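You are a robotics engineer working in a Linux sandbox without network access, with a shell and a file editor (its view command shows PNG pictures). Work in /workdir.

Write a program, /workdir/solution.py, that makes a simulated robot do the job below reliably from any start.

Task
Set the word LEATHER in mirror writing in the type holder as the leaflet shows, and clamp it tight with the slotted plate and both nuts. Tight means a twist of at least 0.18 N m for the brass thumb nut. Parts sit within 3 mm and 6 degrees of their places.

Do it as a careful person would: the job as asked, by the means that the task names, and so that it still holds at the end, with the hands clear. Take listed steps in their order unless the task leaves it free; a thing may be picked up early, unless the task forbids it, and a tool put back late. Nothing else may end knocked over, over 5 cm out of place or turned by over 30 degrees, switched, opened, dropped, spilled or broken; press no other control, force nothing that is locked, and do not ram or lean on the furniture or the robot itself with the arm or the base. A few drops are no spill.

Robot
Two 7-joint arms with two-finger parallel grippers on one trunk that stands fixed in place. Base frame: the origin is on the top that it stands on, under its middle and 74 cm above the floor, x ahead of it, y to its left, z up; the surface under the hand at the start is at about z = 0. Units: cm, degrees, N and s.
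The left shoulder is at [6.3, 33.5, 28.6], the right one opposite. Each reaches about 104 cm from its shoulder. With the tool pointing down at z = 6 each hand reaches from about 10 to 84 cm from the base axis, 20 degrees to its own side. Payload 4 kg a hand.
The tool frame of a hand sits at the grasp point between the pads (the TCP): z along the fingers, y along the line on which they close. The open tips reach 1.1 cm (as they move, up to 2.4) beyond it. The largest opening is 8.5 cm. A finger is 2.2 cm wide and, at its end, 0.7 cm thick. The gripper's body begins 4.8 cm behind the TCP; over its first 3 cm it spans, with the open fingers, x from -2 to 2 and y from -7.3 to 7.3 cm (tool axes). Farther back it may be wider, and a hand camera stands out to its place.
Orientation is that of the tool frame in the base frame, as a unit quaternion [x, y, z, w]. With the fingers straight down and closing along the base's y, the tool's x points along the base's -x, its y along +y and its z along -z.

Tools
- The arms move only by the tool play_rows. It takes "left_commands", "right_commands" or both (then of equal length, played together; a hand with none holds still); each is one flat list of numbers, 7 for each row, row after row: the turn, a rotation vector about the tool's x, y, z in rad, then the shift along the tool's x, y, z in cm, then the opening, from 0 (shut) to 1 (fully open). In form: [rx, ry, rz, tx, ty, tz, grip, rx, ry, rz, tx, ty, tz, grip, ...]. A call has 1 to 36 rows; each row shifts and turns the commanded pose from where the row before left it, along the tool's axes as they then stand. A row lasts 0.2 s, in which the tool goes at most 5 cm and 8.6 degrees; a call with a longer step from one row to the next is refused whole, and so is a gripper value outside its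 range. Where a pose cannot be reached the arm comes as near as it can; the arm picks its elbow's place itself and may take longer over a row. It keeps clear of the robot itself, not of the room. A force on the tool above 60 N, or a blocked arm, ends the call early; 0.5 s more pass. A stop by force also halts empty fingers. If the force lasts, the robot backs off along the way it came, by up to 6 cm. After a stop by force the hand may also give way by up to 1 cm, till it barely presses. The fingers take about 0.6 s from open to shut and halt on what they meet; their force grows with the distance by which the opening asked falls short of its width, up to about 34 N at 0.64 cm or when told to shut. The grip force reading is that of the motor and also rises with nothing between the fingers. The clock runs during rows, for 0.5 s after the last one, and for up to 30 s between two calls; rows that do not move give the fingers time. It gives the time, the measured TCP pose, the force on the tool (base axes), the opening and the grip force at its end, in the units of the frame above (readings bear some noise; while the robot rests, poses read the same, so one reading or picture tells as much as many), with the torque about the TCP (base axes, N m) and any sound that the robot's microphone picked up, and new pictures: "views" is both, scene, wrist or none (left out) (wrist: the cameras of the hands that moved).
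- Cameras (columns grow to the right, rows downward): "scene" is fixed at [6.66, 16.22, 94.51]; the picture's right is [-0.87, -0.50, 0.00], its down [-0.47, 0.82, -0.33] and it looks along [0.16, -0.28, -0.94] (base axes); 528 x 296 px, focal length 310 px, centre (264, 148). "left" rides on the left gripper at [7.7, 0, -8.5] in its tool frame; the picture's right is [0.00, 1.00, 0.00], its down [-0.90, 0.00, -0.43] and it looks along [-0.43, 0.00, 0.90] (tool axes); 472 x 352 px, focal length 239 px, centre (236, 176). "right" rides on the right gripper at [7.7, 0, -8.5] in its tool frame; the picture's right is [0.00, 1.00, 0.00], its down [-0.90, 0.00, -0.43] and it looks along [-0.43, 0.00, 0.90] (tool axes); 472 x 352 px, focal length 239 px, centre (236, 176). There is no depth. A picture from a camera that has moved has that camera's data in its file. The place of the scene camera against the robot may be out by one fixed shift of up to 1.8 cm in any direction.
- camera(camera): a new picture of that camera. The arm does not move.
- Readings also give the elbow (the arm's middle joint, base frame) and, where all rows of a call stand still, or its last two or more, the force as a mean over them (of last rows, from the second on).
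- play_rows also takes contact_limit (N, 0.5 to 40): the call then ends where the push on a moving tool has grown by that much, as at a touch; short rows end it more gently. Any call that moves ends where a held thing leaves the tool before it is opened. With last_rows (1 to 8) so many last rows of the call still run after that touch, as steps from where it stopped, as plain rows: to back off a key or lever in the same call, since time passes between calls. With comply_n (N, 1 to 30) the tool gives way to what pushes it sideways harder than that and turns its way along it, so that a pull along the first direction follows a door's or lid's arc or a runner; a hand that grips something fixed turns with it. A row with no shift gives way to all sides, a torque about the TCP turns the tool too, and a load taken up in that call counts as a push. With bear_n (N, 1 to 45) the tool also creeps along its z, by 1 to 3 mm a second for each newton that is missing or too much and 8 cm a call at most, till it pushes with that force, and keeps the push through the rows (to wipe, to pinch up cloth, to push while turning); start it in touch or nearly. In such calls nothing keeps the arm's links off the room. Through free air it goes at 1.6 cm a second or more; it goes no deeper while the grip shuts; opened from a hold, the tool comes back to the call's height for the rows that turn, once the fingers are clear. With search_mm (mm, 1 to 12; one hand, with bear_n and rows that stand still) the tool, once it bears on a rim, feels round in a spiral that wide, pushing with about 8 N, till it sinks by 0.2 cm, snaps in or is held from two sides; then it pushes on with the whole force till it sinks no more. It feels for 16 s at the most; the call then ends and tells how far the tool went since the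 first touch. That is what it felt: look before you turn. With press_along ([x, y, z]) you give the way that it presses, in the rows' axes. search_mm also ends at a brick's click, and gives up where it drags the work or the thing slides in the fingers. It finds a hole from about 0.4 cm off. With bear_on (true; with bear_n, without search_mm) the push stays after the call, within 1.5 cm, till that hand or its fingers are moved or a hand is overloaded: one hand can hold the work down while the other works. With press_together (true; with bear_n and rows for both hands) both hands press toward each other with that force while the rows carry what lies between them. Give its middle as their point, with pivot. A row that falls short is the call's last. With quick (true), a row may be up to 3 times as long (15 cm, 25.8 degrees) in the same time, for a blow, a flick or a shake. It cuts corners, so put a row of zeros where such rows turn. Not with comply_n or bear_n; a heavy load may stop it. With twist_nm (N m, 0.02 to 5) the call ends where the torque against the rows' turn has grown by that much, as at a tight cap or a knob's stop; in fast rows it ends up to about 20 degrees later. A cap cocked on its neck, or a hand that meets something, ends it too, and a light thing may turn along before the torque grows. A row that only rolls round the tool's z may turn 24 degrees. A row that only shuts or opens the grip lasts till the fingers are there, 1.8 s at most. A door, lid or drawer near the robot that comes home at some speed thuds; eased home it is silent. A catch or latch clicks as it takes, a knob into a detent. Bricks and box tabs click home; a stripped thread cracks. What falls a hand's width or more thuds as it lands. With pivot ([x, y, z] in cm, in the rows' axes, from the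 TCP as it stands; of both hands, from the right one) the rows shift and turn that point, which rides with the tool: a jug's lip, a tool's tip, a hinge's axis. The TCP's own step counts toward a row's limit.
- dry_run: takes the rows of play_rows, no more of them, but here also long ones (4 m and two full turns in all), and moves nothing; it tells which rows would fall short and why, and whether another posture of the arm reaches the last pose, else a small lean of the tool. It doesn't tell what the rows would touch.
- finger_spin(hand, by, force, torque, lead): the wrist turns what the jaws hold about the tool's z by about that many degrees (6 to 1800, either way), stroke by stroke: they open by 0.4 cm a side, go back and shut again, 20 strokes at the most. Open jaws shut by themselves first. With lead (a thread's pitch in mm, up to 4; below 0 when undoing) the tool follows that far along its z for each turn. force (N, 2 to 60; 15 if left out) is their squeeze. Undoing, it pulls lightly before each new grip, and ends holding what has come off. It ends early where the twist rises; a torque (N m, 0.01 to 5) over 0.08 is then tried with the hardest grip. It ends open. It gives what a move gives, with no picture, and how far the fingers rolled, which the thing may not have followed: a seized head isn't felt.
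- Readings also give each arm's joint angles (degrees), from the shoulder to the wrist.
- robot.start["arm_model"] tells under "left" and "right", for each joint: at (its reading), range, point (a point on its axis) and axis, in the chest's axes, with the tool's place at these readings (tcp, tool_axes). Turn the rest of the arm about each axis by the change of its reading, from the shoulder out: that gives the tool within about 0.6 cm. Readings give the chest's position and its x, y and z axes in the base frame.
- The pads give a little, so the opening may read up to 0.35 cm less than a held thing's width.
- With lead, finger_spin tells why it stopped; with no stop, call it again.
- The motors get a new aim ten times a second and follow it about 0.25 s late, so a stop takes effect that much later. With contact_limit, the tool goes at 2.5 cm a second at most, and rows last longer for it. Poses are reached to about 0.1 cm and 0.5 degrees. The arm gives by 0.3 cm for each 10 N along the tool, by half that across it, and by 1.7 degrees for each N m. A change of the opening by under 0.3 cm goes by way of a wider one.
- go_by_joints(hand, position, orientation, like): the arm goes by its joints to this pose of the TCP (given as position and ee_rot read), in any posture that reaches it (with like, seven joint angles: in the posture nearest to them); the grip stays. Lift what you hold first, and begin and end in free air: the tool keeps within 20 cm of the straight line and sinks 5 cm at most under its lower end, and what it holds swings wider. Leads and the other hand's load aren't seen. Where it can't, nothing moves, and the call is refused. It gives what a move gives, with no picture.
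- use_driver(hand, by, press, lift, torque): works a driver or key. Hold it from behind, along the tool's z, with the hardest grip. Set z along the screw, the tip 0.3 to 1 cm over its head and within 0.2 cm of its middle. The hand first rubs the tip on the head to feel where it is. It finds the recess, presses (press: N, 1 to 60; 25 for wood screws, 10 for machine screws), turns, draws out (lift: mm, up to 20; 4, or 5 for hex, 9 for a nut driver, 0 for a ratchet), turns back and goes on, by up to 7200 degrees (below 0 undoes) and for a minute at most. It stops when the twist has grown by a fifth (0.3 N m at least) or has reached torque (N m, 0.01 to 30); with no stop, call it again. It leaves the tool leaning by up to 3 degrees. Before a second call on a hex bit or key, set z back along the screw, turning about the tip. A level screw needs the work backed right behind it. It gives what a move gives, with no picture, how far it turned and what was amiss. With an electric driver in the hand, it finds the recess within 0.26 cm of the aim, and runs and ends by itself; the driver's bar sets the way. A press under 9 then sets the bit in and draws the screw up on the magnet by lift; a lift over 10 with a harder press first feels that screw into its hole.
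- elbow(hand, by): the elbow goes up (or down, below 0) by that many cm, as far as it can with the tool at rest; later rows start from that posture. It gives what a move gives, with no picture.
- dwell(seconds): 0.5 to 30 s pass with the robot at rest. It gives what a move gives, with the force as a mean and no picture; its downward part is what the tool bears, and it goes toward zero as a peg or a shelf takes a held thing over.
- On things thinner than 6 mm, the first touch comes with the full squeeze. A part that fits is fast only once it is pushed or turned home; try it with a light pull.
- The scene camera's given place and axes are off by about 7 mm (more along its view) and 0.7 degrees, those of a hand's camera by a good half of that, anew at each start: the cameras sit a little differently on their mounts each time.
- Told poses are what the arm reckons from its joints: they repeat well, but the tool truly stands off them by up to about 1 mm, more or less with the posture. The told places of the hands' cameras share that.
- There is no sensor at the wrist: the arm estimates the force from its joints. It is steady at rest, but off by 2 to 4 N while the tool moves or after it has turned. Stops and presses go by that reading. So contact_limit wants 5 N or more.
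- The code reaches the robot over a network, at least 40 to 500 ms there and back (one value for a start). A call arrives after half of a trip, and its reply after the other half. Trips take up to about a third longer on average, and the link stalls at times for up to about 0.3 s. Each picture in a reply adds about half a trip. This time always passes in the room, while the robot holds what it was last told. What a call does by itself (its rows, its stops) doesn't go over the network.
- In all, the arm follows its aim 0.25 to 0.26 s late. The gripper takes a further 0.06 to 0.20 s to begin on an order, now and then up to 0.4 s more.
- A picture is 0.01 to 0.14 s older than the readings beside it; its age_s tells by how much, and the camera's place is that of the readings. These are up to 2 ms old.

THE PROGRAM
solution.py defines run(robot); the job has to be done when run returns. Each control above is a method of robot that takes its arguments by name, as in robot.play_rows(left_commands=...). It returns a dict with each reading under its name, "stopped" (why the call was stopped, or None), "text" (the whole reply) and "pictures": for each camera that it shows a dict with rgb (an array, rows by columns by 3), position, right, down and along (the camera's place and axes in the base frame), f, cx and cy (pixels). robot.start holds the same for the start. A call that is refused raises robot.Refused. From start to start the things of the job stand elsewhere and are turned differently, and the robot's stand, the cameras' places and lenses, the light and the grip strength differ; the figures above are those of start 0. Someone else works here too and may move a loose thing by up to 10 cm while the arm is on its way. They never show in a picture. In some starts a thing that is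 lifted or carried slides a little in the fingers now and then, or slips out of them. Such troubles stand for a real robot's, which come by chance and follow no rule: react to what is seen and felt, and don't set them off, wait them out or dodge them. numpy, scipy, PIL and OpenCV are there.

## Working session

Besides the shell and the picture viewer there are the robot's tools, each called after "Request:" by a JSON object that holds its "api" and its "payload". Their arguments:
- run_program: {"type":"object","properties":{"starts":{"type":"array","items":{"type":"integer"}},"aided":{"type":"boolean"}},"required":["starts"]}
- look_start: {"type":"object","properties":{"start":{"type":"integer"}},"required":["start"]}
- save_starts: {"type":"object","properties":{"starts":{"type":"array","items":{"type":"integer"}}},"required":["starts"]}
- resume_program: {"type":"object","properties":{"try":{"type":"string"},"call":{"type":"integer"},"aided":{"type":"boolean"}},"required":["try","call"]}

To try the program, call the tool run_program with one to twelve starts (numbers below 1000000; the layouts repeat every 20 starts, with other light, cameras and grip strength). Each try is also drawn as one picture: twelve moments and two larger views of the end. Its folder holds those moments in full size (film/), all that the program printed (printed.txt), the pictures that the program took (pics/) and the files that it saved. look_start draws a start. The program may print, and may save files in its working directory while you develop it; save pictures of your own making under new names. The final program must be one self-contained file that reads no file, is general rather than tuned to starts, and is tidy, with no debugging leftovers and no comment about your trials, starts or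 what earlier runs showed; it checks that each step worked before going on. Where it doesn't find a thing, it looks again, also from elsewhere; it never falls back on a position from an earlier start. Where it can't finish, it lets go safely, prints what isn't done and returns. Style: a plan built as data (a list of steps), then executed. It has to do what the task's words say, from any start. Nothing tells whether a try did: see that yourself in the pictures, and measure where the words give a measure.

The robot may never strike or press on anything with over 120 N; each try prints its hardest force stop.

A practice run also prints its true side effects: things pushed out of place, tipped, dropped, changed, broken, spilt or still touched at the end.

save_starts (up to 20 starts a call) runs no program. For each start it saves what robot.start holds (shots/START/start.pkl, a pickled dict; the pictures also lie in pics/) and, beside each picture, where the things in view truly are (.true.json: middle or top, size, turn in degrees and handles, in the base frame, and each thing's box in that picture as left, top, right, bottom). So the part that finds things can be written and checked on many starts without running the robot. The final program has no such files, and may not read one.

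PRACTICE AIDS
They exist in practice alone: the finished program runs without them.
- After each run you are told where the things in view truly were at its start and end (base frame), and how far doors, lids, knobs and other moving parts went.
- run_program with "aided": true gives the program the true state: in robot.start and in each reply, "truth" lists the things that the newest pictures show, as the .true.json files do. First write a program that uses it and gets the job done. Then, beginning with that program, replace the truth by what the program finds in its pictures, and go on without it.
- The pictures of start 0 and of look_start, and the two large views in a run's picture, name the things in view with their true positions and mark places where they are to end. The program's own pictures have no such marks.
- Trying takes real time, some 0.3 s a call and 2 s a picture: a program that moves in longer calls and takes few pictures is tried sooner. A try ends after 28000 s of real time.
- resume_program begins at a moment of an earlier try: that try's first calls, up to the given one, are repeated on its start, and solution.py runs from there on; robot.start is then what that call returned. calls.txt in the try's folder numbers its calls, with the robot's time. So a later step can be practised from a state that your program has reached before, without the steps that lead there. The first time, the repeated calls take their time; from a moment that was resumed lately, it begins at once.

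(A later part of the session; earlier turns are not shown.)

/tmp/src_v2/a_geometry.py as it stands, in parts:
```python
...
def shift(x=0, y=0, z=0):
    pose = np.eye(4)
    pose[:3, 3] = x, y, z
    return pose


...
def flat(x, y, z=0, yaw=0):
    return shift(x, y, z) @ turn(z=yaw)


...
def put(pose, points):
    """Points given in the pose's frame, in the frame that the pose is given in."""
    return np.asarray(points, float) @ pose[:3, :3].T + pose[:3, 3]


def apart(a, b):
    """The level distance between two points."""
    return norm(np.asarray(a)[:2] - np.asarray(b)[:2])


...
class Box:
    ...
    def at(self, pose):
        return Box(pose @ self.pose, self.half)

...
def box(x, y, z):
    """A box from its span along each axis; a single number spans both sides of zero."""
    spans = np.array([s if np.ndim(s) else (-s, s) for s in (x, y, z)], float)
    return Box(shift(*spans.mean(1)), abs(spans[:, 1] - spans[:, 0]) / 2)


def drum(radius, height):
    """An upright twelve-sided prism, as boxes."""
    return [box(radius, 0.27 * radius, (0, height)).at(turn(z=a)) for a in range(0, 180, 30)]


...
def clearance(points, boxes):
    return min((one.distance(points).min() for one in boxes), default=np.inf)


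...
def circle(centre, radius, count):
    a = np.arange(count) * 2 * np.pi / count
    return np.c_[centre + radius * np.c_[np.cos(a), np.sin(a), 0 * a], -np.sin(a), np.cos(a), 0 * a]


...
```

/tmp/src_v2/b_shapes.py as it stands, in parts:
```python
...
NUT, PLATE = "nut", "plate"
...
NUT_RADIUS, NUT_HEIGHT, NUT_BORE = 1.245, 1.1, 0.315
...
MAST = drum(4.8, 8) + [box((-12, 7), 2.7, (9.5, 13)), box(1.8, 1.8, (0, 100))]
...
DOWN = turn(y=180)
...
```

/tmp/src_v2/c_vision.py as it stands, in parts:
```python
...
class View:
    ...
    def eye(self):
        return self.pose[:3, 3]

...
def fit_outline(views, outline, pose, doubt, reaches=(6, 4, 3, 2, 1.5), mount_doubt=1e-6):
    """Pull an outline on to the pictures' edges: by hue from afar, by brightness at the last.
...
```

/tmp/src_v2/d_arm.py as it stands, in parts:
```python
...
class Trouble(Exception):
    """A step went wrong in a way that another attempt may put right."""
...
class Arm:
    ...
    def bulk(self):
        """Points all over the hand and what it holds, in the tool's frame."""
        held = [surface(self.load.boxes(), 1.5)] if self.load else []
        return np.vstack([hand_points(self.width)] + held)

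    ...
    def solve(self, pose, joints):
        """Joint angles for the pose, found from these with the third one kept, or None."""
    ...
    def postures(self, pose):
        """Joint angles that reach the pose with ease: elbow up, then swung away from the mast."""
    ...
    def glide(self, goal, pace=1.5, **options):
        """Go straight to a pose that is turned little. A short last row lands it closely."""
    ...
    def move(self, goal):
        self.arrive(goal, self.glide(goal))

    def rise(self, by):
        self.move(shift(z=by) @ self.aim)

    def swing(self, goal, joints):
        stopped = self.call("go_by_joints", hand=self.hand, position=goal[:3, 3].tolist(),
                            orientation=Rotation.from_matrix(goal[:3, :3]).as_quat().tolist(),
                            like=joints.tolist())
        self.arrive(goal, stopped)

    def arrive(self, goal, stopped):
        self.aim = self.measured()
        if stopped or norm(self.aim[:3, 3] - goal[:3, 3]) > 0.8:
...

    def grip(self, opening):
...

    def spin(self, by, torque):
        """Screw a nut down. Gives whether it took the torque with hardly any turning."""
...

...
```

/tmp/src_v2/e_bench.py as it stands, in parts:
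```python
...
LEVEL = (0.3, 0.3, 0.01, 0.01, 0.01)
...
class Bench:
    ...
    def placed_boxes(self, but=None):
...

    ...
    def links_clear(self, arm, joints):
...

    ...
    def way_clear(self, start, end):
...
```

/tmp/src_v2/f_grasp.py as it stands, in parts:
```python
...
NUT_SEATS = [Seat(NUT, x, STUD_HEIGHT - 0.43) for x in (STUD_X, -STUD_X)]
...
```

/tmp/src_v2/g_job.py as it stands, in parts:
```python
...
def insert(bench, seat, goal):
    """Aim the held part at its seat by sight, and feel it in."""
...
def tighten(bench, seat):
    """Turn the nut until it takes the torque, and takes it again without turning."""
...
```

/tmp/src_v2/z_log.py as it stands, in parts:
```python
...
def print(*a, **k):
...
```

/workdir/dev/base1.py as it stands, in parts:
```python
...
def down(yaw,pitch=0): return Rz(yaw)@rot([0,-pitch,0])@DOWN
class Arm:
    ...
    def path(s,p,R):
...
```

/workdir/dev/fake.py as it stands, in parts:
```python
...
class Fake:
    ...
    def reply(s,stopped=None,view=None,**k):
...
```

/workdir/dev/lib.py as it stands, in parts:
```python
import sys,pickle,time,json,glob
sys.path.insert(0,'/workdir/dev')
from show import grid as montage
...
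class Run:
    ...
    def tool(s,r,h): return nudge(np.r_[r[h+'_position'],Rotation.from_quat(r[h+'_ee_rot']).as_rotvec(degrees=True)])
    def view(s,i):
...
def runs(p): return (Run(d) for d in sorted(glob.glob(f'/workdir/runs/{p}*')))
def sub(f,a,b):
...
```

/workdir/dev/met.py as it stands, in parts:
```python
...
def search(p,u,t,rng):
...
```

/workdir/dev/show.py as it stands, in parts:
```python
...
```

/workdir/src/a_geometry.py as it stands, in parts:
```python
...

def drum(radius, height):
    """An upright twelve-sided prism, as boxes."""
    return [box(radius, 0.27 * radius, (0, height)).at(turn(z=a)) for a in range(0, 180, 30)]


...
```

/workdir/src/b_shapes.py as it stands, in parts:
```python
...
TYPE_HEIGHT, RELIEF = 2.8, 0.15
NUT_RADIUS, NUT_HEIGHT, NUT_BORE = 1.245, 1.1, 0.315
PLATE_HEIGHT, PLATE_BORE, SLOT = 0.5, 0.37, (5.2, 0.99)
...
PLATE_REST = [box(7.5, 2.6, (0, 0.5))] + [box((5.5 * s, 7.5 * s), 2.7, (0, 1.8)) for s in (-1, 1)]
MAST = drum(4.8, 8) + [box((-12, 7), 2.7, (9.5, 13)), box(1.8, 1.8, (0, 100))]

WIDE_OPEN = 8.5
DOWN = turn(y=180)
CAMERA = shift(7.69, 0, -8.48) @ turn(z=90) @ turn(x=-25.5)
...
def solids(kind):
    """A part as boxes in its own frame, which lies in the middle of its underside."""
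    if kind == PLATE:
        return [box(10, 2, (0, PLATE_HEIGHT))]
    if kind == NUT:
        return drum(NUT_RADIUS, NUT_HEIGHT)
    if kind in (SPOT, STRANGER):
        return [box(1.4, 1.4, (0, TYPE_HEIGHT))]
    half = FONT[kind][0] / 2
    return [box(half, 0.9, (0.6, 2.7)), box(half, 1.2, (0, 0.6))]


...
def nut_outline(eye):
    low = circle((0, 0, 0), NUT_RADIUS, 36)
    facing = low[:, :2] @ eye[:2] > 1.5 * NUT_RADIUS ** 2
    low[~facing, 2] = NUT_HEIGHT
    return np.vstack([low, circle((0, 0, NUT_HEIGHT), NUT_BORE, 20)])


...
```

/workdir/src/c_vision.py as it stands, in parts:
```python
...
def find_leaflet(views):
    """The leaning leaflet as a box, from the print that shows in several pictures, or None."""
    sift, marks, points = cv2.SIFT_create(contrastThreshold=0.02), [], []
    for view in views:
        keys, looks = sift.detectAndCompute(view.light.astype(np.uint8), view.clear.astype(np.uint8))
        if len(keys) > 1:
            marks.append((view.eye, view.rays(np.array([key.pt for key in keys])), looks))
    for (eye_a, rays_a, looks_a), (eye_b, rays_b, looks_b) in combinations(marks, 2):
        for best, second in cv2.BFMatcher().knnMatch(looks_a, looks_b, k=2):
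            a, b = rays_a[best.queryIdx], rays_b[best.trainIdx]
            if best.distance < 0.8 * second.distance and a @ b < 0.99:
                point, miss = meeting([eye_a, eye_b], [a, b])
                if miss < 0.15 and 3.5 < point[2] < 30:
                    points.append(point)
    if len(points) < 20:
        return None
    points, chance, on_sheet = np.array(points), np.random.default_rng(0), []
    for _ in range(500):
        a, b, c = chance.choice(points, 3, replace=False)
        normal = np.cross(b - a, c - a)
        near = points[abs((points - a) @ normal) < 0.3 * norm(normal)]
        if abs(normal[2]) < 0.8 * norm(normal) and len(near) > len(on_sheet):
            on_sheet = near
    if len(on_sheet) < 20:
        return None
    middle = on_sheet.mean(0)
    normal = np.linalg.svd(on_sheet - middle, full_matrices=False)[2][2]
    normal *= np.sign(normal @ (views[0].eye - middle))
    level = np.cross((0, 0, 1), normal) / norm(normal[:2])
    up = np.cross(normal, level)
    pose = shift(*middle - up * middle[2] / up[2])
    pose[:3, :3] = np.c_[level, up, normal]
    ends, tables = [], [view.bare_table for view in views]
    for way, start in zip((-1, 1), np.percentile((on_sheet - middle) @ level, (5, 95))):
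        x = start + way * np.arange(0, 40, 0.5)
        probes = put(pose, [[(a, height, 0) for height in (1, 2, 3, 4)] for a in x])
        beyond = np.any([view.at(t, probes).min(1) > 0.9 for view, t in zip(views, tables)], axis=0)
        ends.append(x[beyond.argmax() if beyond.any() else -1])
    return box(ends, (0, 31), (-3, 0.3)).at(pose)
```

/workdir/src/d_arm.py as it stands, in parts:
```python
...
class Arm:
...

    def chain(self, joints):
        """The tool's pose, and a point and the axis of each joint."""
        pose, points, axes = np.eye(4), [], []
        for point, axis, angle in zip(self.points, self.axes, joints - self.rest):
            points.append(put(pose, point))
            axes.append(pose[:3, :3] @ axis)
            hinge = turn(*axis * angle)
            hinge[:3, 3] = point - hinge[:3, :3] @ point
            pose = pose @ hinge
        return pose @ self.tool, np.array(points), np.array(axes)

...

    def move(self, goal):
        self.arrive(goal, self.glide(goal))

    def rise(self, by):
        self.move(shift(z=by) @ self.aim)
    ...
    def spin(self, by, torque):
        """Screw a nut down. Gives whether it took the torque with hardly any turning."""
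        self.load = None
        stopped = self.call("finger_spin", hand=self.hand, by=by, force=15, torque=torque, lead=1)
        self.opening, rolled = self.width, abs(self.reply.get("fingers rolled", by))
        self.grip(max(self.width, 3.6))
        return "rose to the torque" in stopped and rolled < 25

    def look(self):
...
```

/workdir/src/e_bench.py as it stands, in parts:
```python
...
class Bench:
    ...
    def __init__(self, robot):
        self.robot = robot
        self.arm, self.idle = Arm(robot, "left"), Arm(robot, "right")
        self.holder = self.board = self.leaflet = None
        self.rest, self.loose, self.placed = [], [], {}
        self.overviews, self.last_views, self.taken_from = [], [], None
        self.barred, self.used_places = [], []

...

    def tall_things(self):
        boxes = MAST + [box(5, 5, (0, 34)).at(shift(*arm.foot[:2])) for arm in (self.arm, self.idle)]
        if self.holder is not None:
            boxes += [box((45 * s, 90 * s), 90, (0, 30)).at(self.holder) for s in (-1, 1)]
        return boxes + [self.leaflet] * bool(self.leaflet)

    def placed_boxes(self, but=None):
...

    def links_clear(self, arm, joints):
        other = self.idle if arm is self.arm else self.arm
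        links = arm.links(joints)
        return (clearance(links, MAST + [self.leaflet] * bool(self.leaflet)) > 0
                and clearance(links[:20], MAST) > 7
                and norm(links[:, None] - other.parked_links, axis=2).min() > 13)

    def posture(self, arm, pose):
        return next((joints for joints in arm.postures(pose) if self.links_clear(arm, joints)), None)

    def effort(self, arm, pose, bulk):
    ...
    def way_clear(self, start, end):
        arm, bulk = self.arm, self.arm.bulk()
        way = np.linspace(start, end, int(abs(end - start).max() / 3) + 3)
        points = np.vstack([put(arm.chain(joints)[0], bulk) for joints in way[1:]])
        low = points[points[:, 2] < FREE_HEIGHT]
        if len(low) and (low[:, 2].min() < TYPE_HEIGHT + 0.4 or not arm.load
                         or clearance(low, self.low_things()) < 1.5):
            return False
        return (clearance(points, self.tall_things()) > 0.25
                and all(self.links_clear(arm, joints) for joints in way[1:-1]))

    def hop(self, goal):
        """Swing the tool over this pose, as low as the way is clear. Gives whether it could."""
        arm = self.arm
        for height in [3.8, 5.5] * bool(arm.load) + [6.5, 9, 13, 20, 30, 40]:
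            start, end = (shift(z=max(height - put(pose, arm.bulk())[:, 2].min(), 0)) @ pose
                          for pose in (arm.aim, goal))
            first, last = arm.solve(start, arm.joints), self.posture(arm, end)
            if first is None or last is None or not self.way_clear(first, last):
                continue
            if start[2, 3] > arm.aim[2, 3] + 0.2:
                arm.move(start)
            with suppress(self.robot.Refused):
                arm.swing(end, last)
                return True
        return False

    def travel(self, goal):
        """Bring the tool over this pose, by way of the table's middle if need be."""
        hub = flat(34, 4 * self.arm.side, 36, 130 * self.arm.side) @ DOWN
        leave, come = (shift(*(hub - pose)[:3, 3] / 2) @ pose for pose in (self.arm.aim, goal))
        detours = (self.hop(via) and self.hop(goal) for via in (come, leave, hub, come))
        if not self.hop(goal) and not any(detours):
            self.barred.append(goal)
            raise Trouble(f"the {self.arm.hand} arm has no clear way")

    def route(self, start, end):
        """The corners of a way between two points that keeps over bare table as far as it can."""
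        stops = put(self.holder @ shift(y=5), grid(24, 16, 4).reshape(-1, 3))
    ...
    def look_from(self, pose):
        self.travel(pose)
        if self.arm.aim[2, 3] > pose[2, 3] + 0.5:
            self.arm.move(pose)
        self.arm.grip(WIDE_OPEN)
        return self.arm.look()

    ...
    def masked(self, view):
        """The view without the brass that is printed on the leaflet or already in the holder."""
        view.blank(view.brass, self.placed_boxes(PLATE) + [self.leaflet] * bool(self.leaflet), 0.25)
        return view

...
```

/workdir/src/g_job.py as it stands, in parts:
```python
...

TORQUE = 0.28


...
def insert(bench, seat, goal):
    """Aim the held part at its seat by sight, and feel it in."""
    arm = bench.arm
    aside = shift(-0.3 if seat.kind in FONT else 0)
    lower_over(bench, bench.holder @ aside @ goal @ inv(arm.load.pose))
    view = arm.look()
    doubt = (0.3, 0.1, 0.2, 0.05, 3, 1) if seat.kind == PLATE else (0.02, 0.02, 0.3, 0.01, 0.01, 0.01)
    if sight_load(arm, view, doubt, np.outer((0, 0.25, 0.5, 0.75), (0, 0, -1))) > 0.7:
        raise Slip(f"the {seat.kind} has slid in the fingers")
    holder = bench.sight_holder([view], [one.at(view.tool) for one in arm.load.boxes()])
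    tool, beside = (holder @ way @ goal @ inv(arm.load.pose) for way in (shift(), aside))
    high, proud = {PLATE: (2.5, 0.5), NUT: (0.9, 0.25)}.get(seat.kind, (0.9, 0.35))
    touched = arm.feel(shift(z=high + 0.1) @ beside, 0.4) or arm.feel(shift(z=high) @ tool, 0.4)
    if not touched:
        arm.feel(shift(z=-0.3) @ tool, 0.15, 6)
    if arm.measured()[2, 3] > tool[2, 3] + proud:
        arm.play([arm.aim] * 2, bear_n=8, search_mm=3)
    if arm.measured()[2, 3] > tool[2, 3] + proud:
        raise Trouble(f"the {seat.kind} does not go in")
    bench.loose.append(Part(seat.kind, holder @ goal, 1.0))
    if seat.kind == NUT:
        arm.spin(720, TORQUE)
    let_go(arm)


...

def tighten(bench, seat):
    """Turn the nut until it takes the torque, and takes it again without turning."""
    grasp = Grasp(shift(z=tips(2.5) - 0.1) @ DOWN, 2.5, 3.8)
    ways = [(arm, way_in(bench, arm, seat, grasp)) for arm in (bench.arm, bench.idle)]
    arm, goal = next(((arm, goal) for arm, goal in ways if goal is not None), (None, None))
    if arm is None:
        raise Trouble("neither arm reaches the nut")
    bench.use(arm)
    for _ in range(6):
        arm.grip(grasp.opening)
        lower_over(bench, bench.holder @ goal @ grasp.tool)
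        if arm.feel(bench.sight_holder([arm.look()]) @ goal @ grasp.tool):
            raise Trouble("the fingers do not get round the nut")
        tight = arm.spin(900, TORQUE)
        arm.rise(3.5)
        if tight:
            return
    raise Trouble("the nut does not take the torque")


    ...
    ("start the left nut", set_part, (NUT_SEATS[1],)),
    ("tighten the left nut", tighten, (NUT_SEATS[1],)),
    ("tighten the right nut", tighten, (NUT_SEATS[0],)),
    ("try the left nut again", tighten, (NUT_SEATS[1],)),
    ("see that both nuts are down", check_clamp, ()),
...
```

```bash
cd /workdir/dev; cat > /tmp/ed1.py <<'E'
import sys; sys.path.insert(0,'/workdir/dev')
from lib import *
sub('e_','''    def tall_things(self):
        boxes = MAST + [box(5, 5, (0, 34)).at(shift(*arm.foot[:2])) for arm in (self.arm, self.idle)]
        if self.holder is not None:
            boxes += [box((45 * s, 90 * s), 90, (0, 30)).at(self.holder) for s in (-1, 1)]
        return boxes + [self.leaflet] * bool(self.leaflet)
''','''    def bounds(self):
        return [] if self.holder is None else [one.at(self.holder) for one in BOUNDS]

    def tall_things(self):
        columns = [COLUMN.at(shift(*arm.foot[:2])) for arm in (self.arm, self.idle)]
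        return MAST + columns + self.bounds() + self.leaflet
''')
sub('e_','''    def links_clear(self, arm, joints):
        other = self.idle if arm is self.arm else self.arm
        links = arm.links(joints)
        return (clearance(links, MAST + [self.leaflet] * bool(self.leaflet)) > 0
                and clearance(links[:20], MAST) > 7
                and norm(links[:, None] - other.parked_links, axis=2).min() > 13)

    def posture(self, arm, pose):
        return next((joints for joints in arm.postures(pose) if self.links_clear(arm, joints)), None)
''','''    def spare_room(self, arm, joints, drift=0):
        """How much room the arm's links have beyond what they need, if the elbow may drift so far."""
        other = self.idle if arm is self.arm else self.arm
        links, wall = arm.links(joints), self.bounds()[:1]
        return min(clearance(links, MAST + self.leaflet), clearance(links[:20], MAST) - 7,
                   clearance(links, wall) - 6, clearance(links[9], wall) - 10 - drift,
                   norm(links[:, None] - other.parked_links, axis=2).min() - 13)

    def posture(self, arm, pose, drift=2):
        return next((joints for joints in arm.postures(pose)
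                     if self.spare_room(arm, joints, drift) > 0), None)
''')
sub('e_','''        return (clearance(points, self.tall_things()) > 0.25
                and all(self.links_clear(arm, joints) for joints in way[1:-1]))

    def hop(self, goal):
        """Swing the tool over this pose, as low as the way is clear. Gives whether it could."""
        arm = self.arm
        for height in [3.8, 5.5] * bool(arm.load) + [6.5, 9, 13, 20, 30, 40]:
            start, end = (shift(z=max(height - put(pose, arm.bulk())[:, 2].min(), 0)) @ pose
                          for pose in (arm.aim, goal))
            first, last = arm.solve(start, arm.joints), self.posture(arm, end)
            if first is None or last is None or not self.way_clear(first, last):
                continue
            if start[2, 3] > arm.aim[2, 3] + 0.2:
                arm.move(start)
            with suppress(self.robot.Refused):
                arm.swing(end, last)
                return True
        return False
''','''        least = min(self.spare_room(arm, arm.joints) - 0.3, 0)
        return (clearance(points, self.tall_things()) > 0.25
                and all(self.spare_room(arm, joints) > least for joints in way[:-1]))

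    def hop(self, goal):
        """Swing the tool over this pose, as low as the way is clear. Gives whether it could."""
        arm = self.arm
        for height in [3.8, 5.5] * bool(arm.load) + [6.5, 9, 13, 20, 30, 40]:
            start, end = arm.raised(arm.aim, height), arm.raised(goal, height)
            first, last = arm.solve(start, arm.joints), self.posture(arm, end, 0)
            if first is None or last is None or not self.way_clear(first, last):
                continue
            arm.move(arm.raised(arm.aim, min(height, 13)))
            with suppress(self.robot.Refused):
                if start[2, 3] > arm.aim[2, 3] + 1:
                    arm.swing(start, first)
                arm.swing(end, last)
                return True
        return False
''')
sub('e_','''        if not self.hop(goal) and not any(detours):
            self.barred.append(goal)
            raise Trouble(f"the {self.arm.hand} arm has no clear way")
''','''        self.barred.append(goal)
        if not self.hop(goal) and not any(detours):
            raise Trouble(f"the {self.arm.hand} arm has no clear way")
        self.barred.pop()
''')
sub('e_','''        self.holder = self.board = self.leaflet = None
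        self.rest, self.loose, self.placed = [], [], {}
''','''        self.holder = self.board = None
        self.leaflet, self.rest, self.loose, self.placed = [], [], [], {}
''')
sub('e_','self.placed_boxes(PLATE) + [self.leaflet] * bool(self.leaflet), 0.25','self.placed_boxes(PLATE) + self.leaflet, 0.25')
sub('e_','''        if self.arm.aim[2, 3] > pose[2, 3] + 0.5:
            self.arm.move(pose)
        self.arm.grip''','''        self.arm.move(pose)
        self.arm.grip''')
sub('d_','''    def move(self, goal):
        self.arrive(goal, self.glide(goal))
''','''    def move(self, goal):
        if norm((goal - self.aim)[:3, 3]) > 0.3:
            self.arrive(goal, self.glide(goal))
''')
sub('d_','''    def chain(self, joints):''','''    def raised(self, pose, height):
        """The tool's pose, lifted if need be till nothing of its bulk is under this height."""
        return shift(z=max(height - put(pose, self.bulk())[:, 2].min(), 0)) @ pose

    def chain(self, joints):''')
sub('b_','''
WIDE_OPEN = 8.5''','''COLUMN = box(5, 5, (0, 34))
# In the holder's frame: the wall at the bench's right end, and the bench beyond the job's left.
BOUNDS = [box((49, 90), 90, (0, 150)), box((-90, -45), 90, (0, 30)), box((45, 90), 90, (0, 150))]

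WIDE_OPEN = 8.5''')
sub('c_','''from the print that shows in several pictures, or None."""''','''if its print shows in several pictures."""''')
sub('c_','"""The leaning leaflet as a box, if','"""The leaning leaflet as a list of one box, if')
sub('c_','''    if len(points) < 20:
        return None
''','''    if len(points) < 20:
        return []
''')
sub('c_','''    if len(on_sheet) < 20:
        return None
''','''    if len(on_sheet) < 20:
        return []
''')
sub('c_','return box(ends, (0, 31), (-3, 0.3)).at(pose)','return [box(ends, (0, 31), (-3, 0.3)).at(pose)]')
# tighten
sub('d_','''        """Screw a nut down. Gives whether it took the torque with hardly any turning."""''','''        """Screw a nut down. Gives whether it took the torque."""''')
sub('d_','''        self.opening, rolled = self.width, abs(self.reply.get("fingers rolled", by))
        self.grip(max(self.width, 3.6))
        return "rose to the torque" in stopped and rolled < 25
''','''        self.opening = self.width
        self.grip(max(self.width, 3.6))
        return "rose to the torque" in stopped
''')
sub('g_','TORQUE = 0.28\n','''# N m, both well over the 0.18 that counts as tight. The lesser is for fingers that keep slipping.
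TORQUE, LESSER_TORQUE = 0.26, 0.22
''')
sub('g_','''def tighten(bench, seat):
    """Turn the nut until it takes the torque, and takes it again without turning."""''','''def tighten(bench, seat, times):
    """Turn the nut until it has taken the torque so many times, each from a fresh grip."""''')
sub('g_','''    for _ in range(6):
        arm.grip(grasp.opening)''','''    for torque in [TORQUE] * 2 * times + [LESSER_TORQUE] * 4:
        arm.grip(grasp.opening)''')
sub('g_','''        tight = arm.spin(900, TORQUE)
        arm.rise(3.5)
        if tight:
''','''        times -= arm.spin(900, torque)
        arm.rise(3.5)
        if not times:
''')
sub('g_','''tighten, (NUT_SEATS[1],)),
    ("tighten the right nut", tighten, (NUT_SEATS[0],)),
    ("try the left nut again", tighten, (NUT_SEATS[1],)),''','''tighten, (NUT_SEATS[1], 3)),
    ("tighten the right nut", tighten, (NUT_SEATS[0], 3)),
    ("try the left nut again", tighten, (NUT_SEATS[1], 1)),''')
E
python /tmp/ed1.py; cat nuts.py; python nuts.py 015 | cut -c1-200; python slips.py 015 | cut -c1-220
```

```text
from lib import *
import re
ims=[]
for r in runs(sys.argv[1]):
    L=r.log
    for j,l in enumerate(L):
        if '> insert  Seat(nut' in l:
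            seg=L[j-3:j+14]; loads=[x for x in seg if ' load V' in x][:2]
            i=next((int(x.split()[0]) for x in seg if "'contact_limit': 6" in x),None)
            if i is None or len(loads)<2: continue
            rep=r.calls[i][2]; h='left' if 'left_commands' in r.calls[i][1] else 'right'
            print(r.name,h,i,[re.search(r'nut<(.*?) y',x)[1] for x in loads],'z',rep[h+'_position'][2],'F',rep[h+'_force'],r.calls[i+1][0],r.calls[i+1][2][h+'_position'],np.round(np.array(r.calls[i+1][2][h+'_position'])-rep[h+'_position'],2))
            if len(ims)<24:
              for x in loads:
                v=r.view(int(re.search(r'V(\d+)',x)[1])); ims.append(crop(v,put(v.tool,(0,0,2.2)),35,3,f'{r.name} {v.n}'))
sheet(ims,6)
122 left 419 ['0.02 -0.02 2.74', '0.02 -0.02 2.76'] z 6.17 F [-0.1, 0.8, 0.9] finger_spin [29.98, 8.03, 6.02] [-0.02 -0.05 -0.15]
123 left 382 ['0.03 -0.00 2.74', '0.03 -0.00 2.74'] z 6.21 F [0.0, 0.2, 0.5] finger_spin [29.97, 13.15, 6.08] [-0.01  0.06 -0.13]
124 left 348 ['0.03 0.02 2.74', '0.03 0.02 2.74'] z 6.23 F [-0.4, -1.0, 0.5] finger_spin [30.01, 3.05, 6.02] [ 0.09 -0.1  -0.21]
126 right 353 ['0.04 -0.00 2.74', '0.04 -0.00 2.74'] z 6.1 F [2.2, -0.9, 0.1] finger_spin [24.96, -9.23, 5.92] [ 0.11  0.07 -0.18]
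126 left 383 ['-0.05 -0.00 2.74', '-0.05 -0.00 2.74'] z 6.12 F [0.2, 0.2, -0.2] finger_spin [24.99, 8.1, 5.94] [-0.01  0.04 -0.18]
127 left 310 ['0.04 -0.01 2.74', '0.04 -0.01 2.74'] z 6.2 F [0.6, 1.0, 1.5] finger_spin [19.99, -4.16, 6.03] [-0.05  0.01 -0.17]
127 right 362 ['-0.03 -0.02 2.74', '-0.03 -0.02 2.73'] z 6.07 F [-0.8, -0.8, 0.6] finger_spin [20.02, 12.98, 5.93] [ 0.01 -0.01 -0.14]
128 left 318 ['-0.07 -0.01 2.74', '-0.07 -0.01 2.74'] z 6.42 F [-1.0, -0.2, -0.4] play_rows [30.05, -4.18, 5.97] [-0.07  0.11 -0.45]
128 left 348 ['-0.08 -0.01 2.74', '-0.08 -0.01 2.76'] z 6.34 F [0.0, -0.5, -0.7] finger_spin [30.17, 12.94, 6.29] [ 0.02 -0.03 -0.05]
129 right 370 ['-0.07 -0.01 2.74', '-0.07 -0.01 2.75'] z 6.12 F [0.9, 0.9, 1.0] finger_spin [30.01, -4.06, 5.86] [-0.03  0.02 -0.26]
129 right 396 ['-0.14 -0.00 2.74', '-0.14 0.00 2.77'] z 6.13 F [-2.2, 0.0, 1.1] finger_spin [29.98, 13.09, 5.96] [-0.09 -0.09 -0.17]
131 right 395 ['-0.03 -0.02 2.74', '-0.03 -0.01 2.74'] z 6.21 F [0.0, -0.5, -0.8] finger_spin [29.98, -4.02, 6.03] [ 0.03  0.   -0.18]
131 left 438 ['0.05 0.00 2.74', '0.05 -0.00 2.74'] z 6.16 F [-0.9, -2.2, -0.2] finger_spin [30.06, 13.08, 5.97] [ 0.01  0.04 -0.19]
132 left 445 ['-0.04 0.01 2.74', '-0.04 0.02 2.73'] z 6.09 F [-0.7, 0.7, 1.2] finger_spin [30.03, -4.16, 5.88] [ 0.   -0.01 -0.21]
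132 left 493 ['0.00 0.01 2.74', '0.00 0.01 2.74'] z 6.15 F [-0.8, 0.2, 0.3] finger_spin [30.02, 13.07, 5.92] [-0.02 -0.02 -0.23]
133 right 324 ['-0.01 -0.00 2.74', '-0.01 -0.00 2.74'] z 6.15 F [-0.1, -0.8, -0.8] finger_spin [30.0, -4.09, 5.91] [-0.01 -0.02 -0.24]
133 right 394 ['-0.03 -0.00 2.74', '-0.03 -0.01 2.74'] z 6.11 F [-1.6, 0.9, 0.5] finger_spin [30.02, 13.1, 5.97] [ 0.02 -0.03 -0.14]
137 right 526 ['0.01 0.02 2.74', '0.01 0.03 2.74'] z 6.11 F [-0.3, 0.7, 0.0] finger_spin [19.96, -4.14, 5.88] [ 0.    0.04 -0.23]
138 right 368 ['0.07 -0.01 2.74', '0.07 -0.01 2.74'] z 6.12 F [0.1, -0.1, 0.1] finger_spin [19.98, -4.13, 5.87] [ 0.07  0.04 -0.25]
138 right 416 ['0.07 -0.01 2.74', '0.07 -0.01 2.74'] z 6.08 F [-1.5, 1.4, -0.7] finger_spin [19.95, 13.11, 5.94] [ 0.02  0.12 -0.14]
5_start122 grab 9 call 255 go_b dt 8.7 at [21.93  6.12  7.37] lifted 3.7 -> (260, 'R', [18.6, 3.4, 0.8], 27.0, 90)
5_start122 grabs 15
5_start123 grab 6 call 189 go_b dt 5.7 at [31.29 12.1   9.05] lifted 5.5 -> (194, 'E', [33.4, 20.8, 0.7], 71.0, 90)
5_start123 grabs 12
5_start124 grabs 11
5_start126 grabs 13
5_start127 grabs 12
5_start128 grabs 24
5_start129 grab 4 call 118 go_b dt 4.6 at [21.7   4.63  7.32] lifted 3.8 -> (123, 'T', [19.0, 6.5, 1.1], -154.0, 99)
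5_start129 grabs 13
5_start131 grab 2 call 52 play dt 4.1 at [36.   21.13  7.36] lifted 3.8 -> (57, 'L', [36.0, 22.4, 0.6], 87.0, 90)
5_start131 grab 7 call 191 go_b dt 7.8 at [35.52 -2.88  7.38] lifted 3.9 -> (196, 'T', [35.9, -5.5, 1.4], -27.0, 0)
5_start131 grabs 15
5_start132 grab 5 call 140 go_b dt 8.9 at [22.92  4.76  7.37] lifted 3.8 -> (145, 'A', [23.2, 0.4, 1.4], -95.0, 0)
5_start132 grab 17 call 465 play dt 2.6 at [ 28.87 -20.93   4.75] lifted 2.1 -> (471, 'nut', [28.9, -20.2, 0.6], 83.0, 0)
5_start132 grabs 18
5_start133 grab 10 call 344 play dt 2.9 at [ 29.   -13.88   4.73] lifted 2.1 -> (371, 'nut', [29.2, -14.2, 0.6], -170.0, 0)
5_start133 grab 11 call 365 play dt 3.7 at [ 29.01 -13.84   4.73] lifted 2.0 -> (371, 'nut', [29.2, -14.2, 0.6], -170.0, 0)
5_start133 grabs 12
5_start137 grab 3 call 90 play dt 4.4 at [32.44 20.88  7.36] lifted 3.8 -> (114, 'E', [20.0, 1.6, 6.9], -89.0, 0)
5_start137 grab 9 call 272 go_b dt 20.2 at [25.25  6.36  8.29] lifted 4.2 -> (277, 'R', [24.1, 5.7, 0.8], -136.0, 90)
5_start137 grabs 18
5_start138 grabs 14
```

```bash
cd /workdir/dev; cat > /tmp/ed2.py <<'E'
import sys; sys.path.insert(0,'/workdir/dev')
from lib import *
sub('b_','''# In the holder's frame: the wall at the bench's right end, and the bench beyond the job's left.
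BOUNDS = [box((49, 90), 90, (0, 150)), box((-90, -45), 90, (0, 30)), box((45, 90), 90, (0, 150))]
''','''# Kept free, in the holder's frame: the side of the wall on the right, and the table's far left.
BOUNDS = [box((45, 90), 90, (0, 150)), box((-90, -45), 90, (0, 30))]
''')
sub('e_','clearance(links, wall) - 6, clearance(links[9], wall) - 10 - drift','clearance(links, wall) - 2, clearance(links[9], wall) - 6 - drift')
sub('g_','NUT: (0.9, 0.25)','NUT: (0.9, 0.14)')
E
python /tmp/ed2.py
cat > t20.py <<'E'
# nut reading accuracy, old vs new outline
import lib
from lib import *
import re
def new_outline(eye):
    rim = circle((0, 0, 0.3), NUT_RADIUS, 36)
    facing = rim[:, :2] @ eye[:2] > 1.5 * NUT_RADIUS ** 2
    rim[~facing, 2] = NUT_HEIGHT
    return np.vstack([rim, circle((0, 0, NUT_HEIGHT), NUT_BORE, 20)])
old=lib.nut_outline
res={0:[],1:[],2:[]}
for r in runs('015'):
    for l in r.log:
        m=re.search(r'settled \[V(\d+) V(\d+)\] nut.*-> nut<(\S+) (\S+) (\S+)',l)
        if not m: continue
        V=[r.view(int(m[i])) for i in(1,2)]; p=np.array([float(m[i]) for i in(3,4,5)])
        T=[t for t in V[0].truth if 'nut' in t['name'] and apart(t['centre'],p)<1]
        if not T: continue
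        c=np.array(T[0]['centre'])-(0,0,.55)
        for j,(f,R) in enumerate(((old,1.245),(new_outline,1.245),(new_outline,1.275))):
            lib.nut_outline=f; lib.NUT_RADIUS=NUT_RADIUS=R
            pose,share=fit_outline(V,f,flat(*p),(.5,.5,.5,.01,.01,.01),(4,2.5,2,1.5))
            res[j].append(np.r_[pose[:3,3]-c,share,c[2]])
for j in res:
    a=np.array(res[j])
    for lo,hi in((-1,1),(2,3),(3,4)):
        b=a[(a[:,4]>lo)&(a[:,4]<hi)]; print(j,len(b),b.mean(0),b.std(0),b[:,3].min())
E
python t20.py
```

```text
Traceback (most recent call last):
  File "/workdir/dev/t20.py", line 27, in <module>
    b=a[(a[:,4]>lo)&(a[:,4]<hi)]; print(j,len(b),b.mean(0),b.std(0),b[:,3].min())
         ~^^^^^
IndexError: too many indices for array: array is 1-dimensional, but 2 were indexed
```

```bash
cd /workdir/dev; grep -h "settled.*nut" ../runs/015_start122/log.txt | head -3; sed -i 's/settled \\\[V/settled +\\[V/' t20.py; python t20.py
```

```text
376  settled  [V373 V375] nut<21.33 -6.54 0.00 y-0.0> -> nut<21.35 -6.55 0.00 y0.0> (0.0s)
398  settled  [V395 V397] nut<29.93 -9.10 3.37 y-59.9> -> nut<29.88 -9.08 3.26 y-59.9> (0.0s)
398  settled  [V395 V397] nut<29.89 -9.09 3.37 y-89.9> -> nut<29.88 -9.07 3.26 y-89.9> (0.0s)
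0 38 [ 0.02 -0.02 -0.    0.83  0.05] [0.07 0.07 0.03 0.06 0.  ] 0.7142857142857143
0 20 [ 0.03 -0.01  0.05  0.87  2.75] [0.06 0.06 0.04 0.04 0.  ] 0.7857142857142857
0 46 [ 0.01 -0.01  0.06  0.85  3.15] [0.09 0.07 0.04 0.04 0.  ] 0.7767857142857143
1 38 [ 0.02 -0.01 -0.01  0.9   0.05] [0.07 0.07 0.03 0.07 0.  ] 0.7589285714285714
1 20 [ 0.03 -0.    0.03  0.95  2.75] [0.06 0.07 0.04 0.02 0.  ] 0.9107142857142857
1 46 [ 0.01 -0.01  0.04  0.93  3.15] [0.09 0.07 0.04 0.02 0.  ] 0.8839285714285714
2 38 [ 0.02 -0.02 -0.06  0.9   0.05] [0.07 0.07 0.03 0.05 0.  ] 0.7857142857142857
2 20 [ 0.02 -0.01 -0.    0.96  2.75] [0.06 0.06 0.04 0.02 0.  ] 0.8839285714285714
2 46 [ 0.01 -0.01  0.    0.95  3.15] [0.09 0.06 0.04 0.03 0.  ] 0.8660714285714286
```

```bash
cd /workdir/dev; cat > /tmp/ed3.py <<'E'
import sys; sys.path.insert(0,'/workdir/dev')
from lib import *
sub('b_','''    low = circle((0, 0, 0), NUT_RADIUS, 36)
    facing = low[:, :2] @ eye[:2] > 1.5 * NUT_RADIUS ** 2
    low[~facing, 2] = NUT_HEIGHT
    return np.vstack([low, circle((0, 0, NUT_HEIGHT), NUT_BORE, 20)])
''','''    near, far, mouth = (NUT_HEIGHT, NUT_BOSS, NUT_HEIGHT) if eye[2] > 0 else (NUT_BOSS, NUT_HEIGHT, 0)
    rim = circle((0, 0, near), NUT_RADIUS, 36)
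    rim[rim[:, :2] @ eye[:2] > 1.5 * NUT_RADIUS ** 2, 2] = far
    return np.vstack([rim, circle((0, 0, mouth), NUT_BORE, 20)])
''')
sub('b_','NUT_RADIUS, NUT_HEIGHT, NUT_BORE = 1.245, 1.1, 0.315','NUT_RADIUS, NUT_HEIGHT, NUT_BORE, NUT_BOSS = 1.245, 1.1, 0.315, 0.3')
sub('b_','return drum(NUT_RADIUS, NUT_HEIGHT)','return drum(NUT_RADIUS, NUT_BOSS, NUT_HEIGHT) + [box(0.6, 0.6, (0, NUT_BOSS))]')
sub('b_','MAST = drum(4.8, 8)','MAST = drum(4.8, 0, 8)')
sub('a_','def drum(radius, height):','def drum(radius, low, high):')
sub('a_','(0, height)).at','(low, high)).at')
E
python /tmp/ed3.py
cat > t20.py <<'E'
import lib
from lib import *
import re
res=[]
for r in runs('015'):
    for l in r.log:
        m=re.search(r'settled +\[V(\d+) V(\d+)\] nut.*-> nut<(\S+) (\S+) (\S+)',l)
        if m:
          V=[r.view(int(m[i])) for i in(1,2)]; p=np.array([float(m[i]) for i in(3,4,5)])
          row=[p[2]]
          for vs in([V[0]],[V[1]],V):
            row+=[fit_outline(vs,nut_outline,flat(*p)@shift(z=1.1)@w,(.3,.3,.2,.01,.01,.01),(2.5,2,1.5))[1] for w in(shift(z=-1.1),DOWN)]
          res.append(row)
        m=re.search(r' load V(\d+) nut<(\S+) (\S+) (\S+) y(\S+?)v',l)
        if m:
            v=r.view(int(m[1])); L=flat(*[float(m[i]) for i in(2,3,4)])@DOWN
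            pose,sh=fit_outline([v],nut_outline,v.tool@L,(*LEVEL,.01),(4,2.5,2,1.5)); print(r.name,v.n,v.hand[0],L[:3,3],(inv(v.tool)@pose)[:3,3],round(sh,2),end=' | ')
    print()
a=np.array(res); d=a[:,1::2]-a[:,2::2]; print(len(a),a.mean(0)); print(np.sort(d[:,:2].ravel())[:12],np.sort(d[:,2])[:8])
E
python t20.py | cut -c1-420
```

```text
122 382 l [ 0.07 -0.01  2.74] [ 0.08 -0.01  2.74] 0.77 | 122 386 l [ 0.07 -0.01  2.74] [ 0.08 -0.01  2.74] 0.91 | 122 409 l [ 0.02 -0.02  2.74] [ 0.04 -0.03  2.74] 0.82 | 122 416 l [ 0.02 -0.02  2.76] [ 0.02 -0.03  2.76] 1.0 | 
123 344 l [-0.05 -0.01  2.74] [-0.02 -0.01  2.74] 0.86 | 123 350 l [-0.04 -0.01  2.76] [-0.03 -0.01  2.76] 0.83 | 123 373 l [0.03 0.   2.74] [ 0.04 -0.    2.74] 1.0 | 123 379 l [0.03 0.   2.74] [ 0.04 -0.    2.74] 0.98 | 
124 309 l [0.02 0.02 2.74] [0.07 0.   2.74] 0.82 | 124 315 l [0.02 0.02 2.77] [0.04 0.02 2.77] 0.86 | 124 337 l [0.03 0.02 2.74] [0.05 0.02 2.74] 0.98 | 124 345 l [0.03 0.02 2.74] [0.04 0.01 2.74] 1.0 | 
126 344 r [0.04 0.   2.74] [ 0.05 -0.    2.74] 0.93 | 126 350 r [0.04 0.   2.74] [0.05 0.   2.74] 0.95 | 126 373 l [-0.05  0.    2.74] [-0.03 -0.    2.74] 0.84 | 126 380 l [-0.05  0.    2.74] [-0.04 -0.    2.74] 0.84 | 
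127 303 l [ 0.04 -0.01  2.74] [ 0.05 -0.02  2.74] 0.98 | 127 307 l [ 0.04 -0.01  2.74] [ 0.05 -0.02  2.74] 0.95 | 127 351 r [-0.03 -0.02  2.74] [-0.01 -0.02  2.74] 0.8 | 127 359 r [-0.03 -0.02  2.73] [-0.   -0.03  2.73] 0.82 | 
128 311 l [-0.07 -0.01  2.74] [-0.06 -0.01  2.74] 0.79 | 128 315 l [-0.07 -0.01  2.74] [-0.05 -0.    2.74] 0.79 | 128 338 l [-0.08 -0.01  2.74] [-0.06 -0.01  2.74] 0.68 | 128 345 l [-0.08 -0.01  2.76] [-0.07 -0.01  2.76] 0.76 | 
129 363 r [-0.07 -0.01  2.74] [-0.05 -0.01  2.74] 0.88 | 129 367 r [-0.07 -0.01  2.75] [-0.06 -0.01  2.75] 0.98 | 129 389 r [-0.14  0.    2.74] [-0.1   0.    2.74] 0.83 | 129 393 r [-0.14  0.    2.77] [-0.13  0.    2.77] 0.93 | 
131 388 r [-0.03 -0.02  2.74] [-0.03 -0.02  2.74] 0.89 | 131 392 r [-0.03 -0.01  2.74] [-0.02 -0.02  2.74] 0.95 | 131 429 l [0.05 0.   2.74] [ 0.06 -0.    2.74] 0.98 | 131 435 l [0.05 0.   2.74] [ 0.05 -0.    2.74] 1.0 | 
132 436 l [-0.04  0.01  2.74] [-0.04  0.02  2.74] 0.9 | 132 442 l [-0.04  0.02  2.73] [-0.03  0.02  2.73] 0.9 | 132 464 l [-0.06  0.    2.74] [-0.03  0.    2.74] 0.8 | 132 484 l [0.   0.01 2.74] [0.01 0.01 2.74] 0.95 | 132 490 l [0.   0.01 2.74] [0.01 0.01 2.74] 1.0 | 
133 315 r [-0.01  0.    2.74] [-0.   -0.    2.74] 0.98 | 133 321 r [-0.01  0.    2.74] [-0.01 -0.    2.74] 0.98 | 133 343 r [0.01 0.   2.74] [0.01 0.   2.74] 0.84 | 133 363 r [-0.01 -0.01  2.74] [-0.01 -0.02  2.74] 0.86 | 133 384 r [-0.03  0.    2.74] [-0.03 -0.    2.74] 0.91 | 133 391 r [-0.03 -0.01  2.74] [-0.02 -0.01  2.74] 0.93 | 
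137 519 r [0.01 0.02 2.74] [0.02 0.03 2.74] 0.78 | 137 523 r [0.01 0.03 2.74] [0.02 0.03 2.74] 0.93 | 137 566 r [-0.01  0.02  2.74] [0.01 0.02 2.74] 0.83 | 137 573 r [-0.01  0.02  2.76] [-0.    0.02  2.76] 0.85 | 
138 359 r [ 0.07 -0.01  2.74] [ 0.07 -0.01  2.74] 0.93 | 138 365 r [ 0.07 -0.01  2.74] [ 0.07 -0.01  2.74] 0.95 | 138 408 r [ 0.07 -0.01  2.74] [ 0.07 -0.01  2.74] 0.9 | 138 413 r [ 0.07 -0.01  2.74] [ 0.07 -0.01  2.74] 0.95 | 
104 [1.97 0.94 0.65 0.93 0.65 0.93 0.69]
[0.   0.11 0.11 0.12 0.12 0.12 0.12 0.14 0.14 0.14 0.16 0.16] [0.09 0.1  0.12 0.12 0.13 0.13 0.13 0.13]
```

```bash
cd /workdir/dev; grep -H "fit_fallen" ../runs/015*/log.txt | sed 's/..\/runs\/015_start//; s/\/log.txt//' | cut -c1-200; grep -n "TROUBLE\|plan_move\|PRINT" ../runs/015_start137/log.txt | cut -c1-200 | sed -n 8,40p
```

```text
122:273  fit_fallen [V264 V266 V268 V270 V272] [18.6, 3.4, 0.9] [R plate nut nut] -> R<19.76 4.00 0.75 y79.1 t91.0> (0.4s)
122:298  fit_fallen [V289 V291 V293 V295 V297] [17.7, 1.9, 0.9] [R plate nut nut] -> R<16.93 2.80 0.75 y-76.8 t87.4> (0.4s)
123:231  fit_fallen [V222 V224 V226 V228 V230] [33.6, 20.8, 0.7] [E R plate nut nut] -> E<34.03 21.97 0.42 y-141.3 t80.0> (0.4s)
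124: 40  fit_fallen [V29 V31 V33 V35 V37 V39] [32.9, 8.0, 0.8] [L E A T H E R plate nut nut] -> L<31.71 7.63 0.77 y-103.6 t93.0> (0.8s)
128:374  fit_fallen [V363 V365 V367 V369 V371 V373] [35.6, 12.2, 1.4] [nut] -> nut<35.14 11.91 1.17 y143.3 t91.0> (0.4s)
128:404  fit_fallen [V393 V395 V397 V399 V401 V403] [17.9, 2.5, 1.3] [nut] -> nut<17.63 2.07 1.08 y91.5 t88.9> (0.4s)
128:429  fit_fallen [V420 V422 V424 V426 V428] [16.1, 0.5, 1.3] [nut] -> nut<16.42 -0.03 1.18 y-138.0 t90.7> (0.3s)
128:456  fit_fallen [V445 V447 V449 V451 V453 V455] [33.9, -17.7, 1.4] [nut] -> nut<34.34 -18.14 1.17 y-118.9 t91.4> (0.4s)
128:481  fit_fallen [V472 V474 V476 V478 V480] [40.1, -15.6, 1.3] [nut] -> nut<40.52 -16.08 1.14 y-1.5 t93.5> (0.3s)
128:506  fit_fallen [V497 V499 V501 V503 V505] [38.1, -25.6, 1.3] [nut] -> nut<38.43 -26.07 1.14 y76.6 t86.1> (0.3s)
128:531  fit_fallen [V522 V524 V526 V528 V530] [38.0, -25.5, 1.3] [nut] -> nut<38.41 -25.92 1.19 y76.2 t87.2> (0.3s)
128:558  fit_fallen [V547 V549 V551 V553 V555 V557] [33.8, -17.7, 1.3] [nut] -> nut<34.29 -18.10 1.15 y-90.0 t92.3> (0.4s)
128:585  fit_fallen [V574 V576 V578 V580 V582 V584] [32.0, -11.8, 1.4] [nut] -> nut<31.48 -11.75 1.17 y104.5 t91.5> (0.4s)
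128:610  fit_fallen [V601 V603 V605 V607 V609] [40.0, -15.6, 1.3] [nut] -> nut<40.47 -15.94 1.16 y-26.6 t93.3> (0.3s)
128:635  fit_fallen [V626 V628 V630 V632 V634] [45.9, -25.6, 1.3] [nut] -> nut<46.39 -25.85 1.25 y90.0 t87.0> (0.3s)
128:662  fit_fallen [V651 V653 V655 V657 V659 V661] [43.7, -23.4, 1.3] [nut] -> nut<44.27 -23.57 1.05 y150.0 t90.0> (0.4s)
129:140  fit_fallen [V131 V133 V135 V137 V139] [19.0, 6.4, 1.1] [T H E R plate nut nut] -> T<19.58 5.20 1.23 y-154.2 t94.6> (0.5s)
129:182  fit_fallen [V171 V173 V175 V177 V179 V181] [31.9, -13.8, 1.4] [T H E R plate nut nut] -> T<30.85 -14.52 1.22 y127.3 t94.7> (0.6s)
131: 70  fit_fallen [V61 V63 V65 V67 V69] [36.2, 22.2, 0.8] [L E A T H E R plate nut nut] -> L<36.08 20.99 0.58 y145.2 t87.1> (0.6s)
137:296  fit_fallen [V285 V287 V289 V291 V293 V295] [24.2, 5.5, 1.1] [R plate nut nut] -> R<25.40 5.43 0.82 y-111.4 t87.8> (0.5s)
137:306  fit_fallen [V297 V299 V301 V303 V305] [24.1, 5.5, 1.1] [R plate nut nut] -> R<25.42 5.39 0.91 y-108.1 t88.4> (0.5s)
137:316  fit_fallen [V307 V309 V311 V313 V315] [24.1, 5.5, 1.1] [R plate nut nut] -> R<25.44 5.39 1.01 y-101.2 t89.3> (0.4s)
137:328  fit_fallen [V317 V319 V321 V323 V325 V327] [24.2, 5.5, 1.1] [R plate nut nut] -> R<25.43 5.23 1.25 y-101.9 t97.4> (0.5s)
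137:350  fit_fallen [V339 V341 V343 V345 V347 V349] [24.2, 4.5, 1.3] [R plate nut nut] -> R<22.95 4.76 0.36 y-43.5 t74.5> (0.6s)
137:372  fit_fallen [V361 V363 V365 V367 V369 V371] [24.3, 4.5, 1.2] [R plate nut nut] -> R<22.95 4.86 0.37 y18.5 t74.2> (0.6s)
137:394  fit_fallen [V383 V385 V387 V389 V391 V393] [24.3, 4.5, 1.2] [R plate nut nut] -> nut<24.20 4.44 0.25 y12.4 t6.8> (0.6s)
137:421  fit_fallen [V412 V414 V416 V418 V420] [35.7, -21.3, 0.9] [R plate nut nut] -> R<36.50 -22.39 0.74 y-127.4 t91.5> (0.4s)
92:173 plan_move  T<7.50 10.44 0.00 y-10.9> Seat(T 0.20) -> [right Grasp(<-0.55 0.00 3.57 y0.0v> w1.8 o3.4 c0.93) <0.20 0.00 1.60 y0.0> True] (0.2s)
111:204 plan_move  H<40.15 -15.73 0.00 y-16.6> Seat(H -1.31) -> [right Grasp(<0.45 0.00 3.57 y0.0v> w1.8 o3.4 c0.85) <-1.31 0.00 1.60 y180.0> True] (0.1s)
130:233 plan_move  E<28.19 28.95 0.00 y119.2> Seat(E -2.77) -> [right Grasp(<-0.60 0.00 3.57 y180.0v> w1.8 o3.4 c1.06) <-2.77 0.00 1.60 y0.0> True] (0.0s)
149:262 plan_move  R<33.18 -10.19 0.00 y-127.3> Seat(R -4.29) -> [right Grasp(<-0.50 0.00 4.07 y0.0v> w1.8 o3.4 c1.04) <-4.29 0.00 1.60 y0.0> True] (0.1s)
157:273  TROUBLE insert the R slipped out of the fingers
158:273 PRINT Trying to set the R type: the R slipped out of the fingers
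184:296  TROUBLE plan_move there is no way to take hold of the R
185:296 PRINT Trying to set the R type: there is no way to take hold of the R
190:306  TROUBLE plan_move there is no way to take hold of the R
191:306 PRINT Trying to set the R type: there is no way to take hold of the R
196:316  TROUBLE plan_move there is no way to take hold of the R
197:316 PRINT Trying to set the R type: there is no way to take hold of the R
202:328 plan_move  R<25.43 5.23 1.25 y-101.9 t97.4> Seat(R -4.29) -> [right Grasp(<-0.00 2.28 0.75 y0.0 t90.0> w1.5 o3.1 c1.45) <37.60 -21.92 1.27 y-101.9 t98.0> False] (1.0s)
205:334  TROUBLE pick the fingers did not close on the R
206:334 PRINT Trying to set the R type: the fingers did not close on the R
210:350 plan_move  R<22.95 4.76 0.36 y-43.5 t74.5> Seat(R -4.29) -> [right Grasp(<-2.27 0.00 3.47 y180.0 t35.0v> w1.8 o3.4 c2.66) <36.00 -21.58 0.00 y-56.4> False] (2.6s)
213:356  TROUBLE pick the fingers did not close on the R
214:356 PRINT Trying to set the R type: the fingers did not close on the R
217:372 plan_move  R<22.95 4.86 0.37 y18.5 t74.2> Seat(R -4.29) -> [right Grasp(<-2.30 0.00 3.27 y180.0 t55.0v> w1.8 o3.4 c2.02) <36.00 -21.58 0.00 y-172.8> False] (0.6s)
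220:378  TROUBLE pick the fingers did not close on the R
221:378 PRINT Trying to set the R type: the fingers did not close on the R
225:394 plan_move  nut<24.20 4.44 0.25 y12.4 t6.8> Seat(R -4.29) -> [right Grasp(<-0.00 -0.00 2.74 y165.0v> w2.5 o4.1 c1.65) <36.00 -21.58 0.00 y-27.9> False] (1.6s)
233:421 plan_move  R<36.50 -22.39 0.74 y-127.4 t91.5> Seat(R -4.29) -> [right Grasp(<-2.30 0.00 3.27 y0.0 t55.0v> w1.8 o3.4 c2.02) <25.98 -11.60 0.00 y107.9> False] (1.4s)
240:433  TROUBLE set_down the right arm did not get where it was sent: stopped in row 7 (right hand): the arm was blocked (upper arm on something outside); the commanded pose is now the measured one
241:433 PRINT Trying to set the R type: the right arm did not get where it was sent: stopped in row 7 (right hand): the arm was blocked (upper arm on something outside); the commanded pose is now the 
249:442  TROUBLE set_down the right arm did not get where it was sent: stopped (right hand): the arm was blocked (upper arm on something outside); the commanded pose is now the measured one
250:442 PRINT Trying to set the R type: the right arm did not get where it was sent: stopped (right hand): the arm was blocked (upper arm on something outside); the commanded pose is now the measured 
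255:445  TROUBLE set_down the right arm did not get where it was sent: stopped (right hand): the arm was blocked (upper arm on something outside); the commanded pose is now the measured one
256:445 PRINT Trying to set the R type: the right arm did not get where it was sent: stopped (right hand): the arm was blocked (upper arm on something outside); the commanded pose is now the measured 
262:457 plan_move  R<33.89 22.37 0.00 y-104.4> Seat(R -4.29) -> [right Grasp(<-0.50 0.00 3.57 y180.0v> w1.8 o3.4 c0.89) <-4.29 0.00 1.60 y0.0> True] (0.1s)
303:487 plan_move  plate<17.37 22.17 1.36 y9.1> Seat(plate 0.00) -> [right Grasp(<0.00 0.00 2.34 y0.0v> w4.0 o5.6 c1.07) <0.00 0.00 2.23 y180.0> True] (0.0s)
321:513 plan_move  nut<30.10 -14.87 0.00 y0.0> Seat(nut 8.60) -> [right Grasp(<0.00 0.00 2.74 y0.0v> w2.5 o4.1 c1.65) <8.60 0.00 3.37 y150.0> True] (0.2s)
341:540 plan_move  nut<9.08 -14.12 0.00 y0.0> Seat(nut -8.60) -> [left Grasp(<0.00 0.00 2.74 y0.0v> w2.5 o4.1 c1.65) <33.99 -17.53 0.00 y0.0> False] (2.1s)
```

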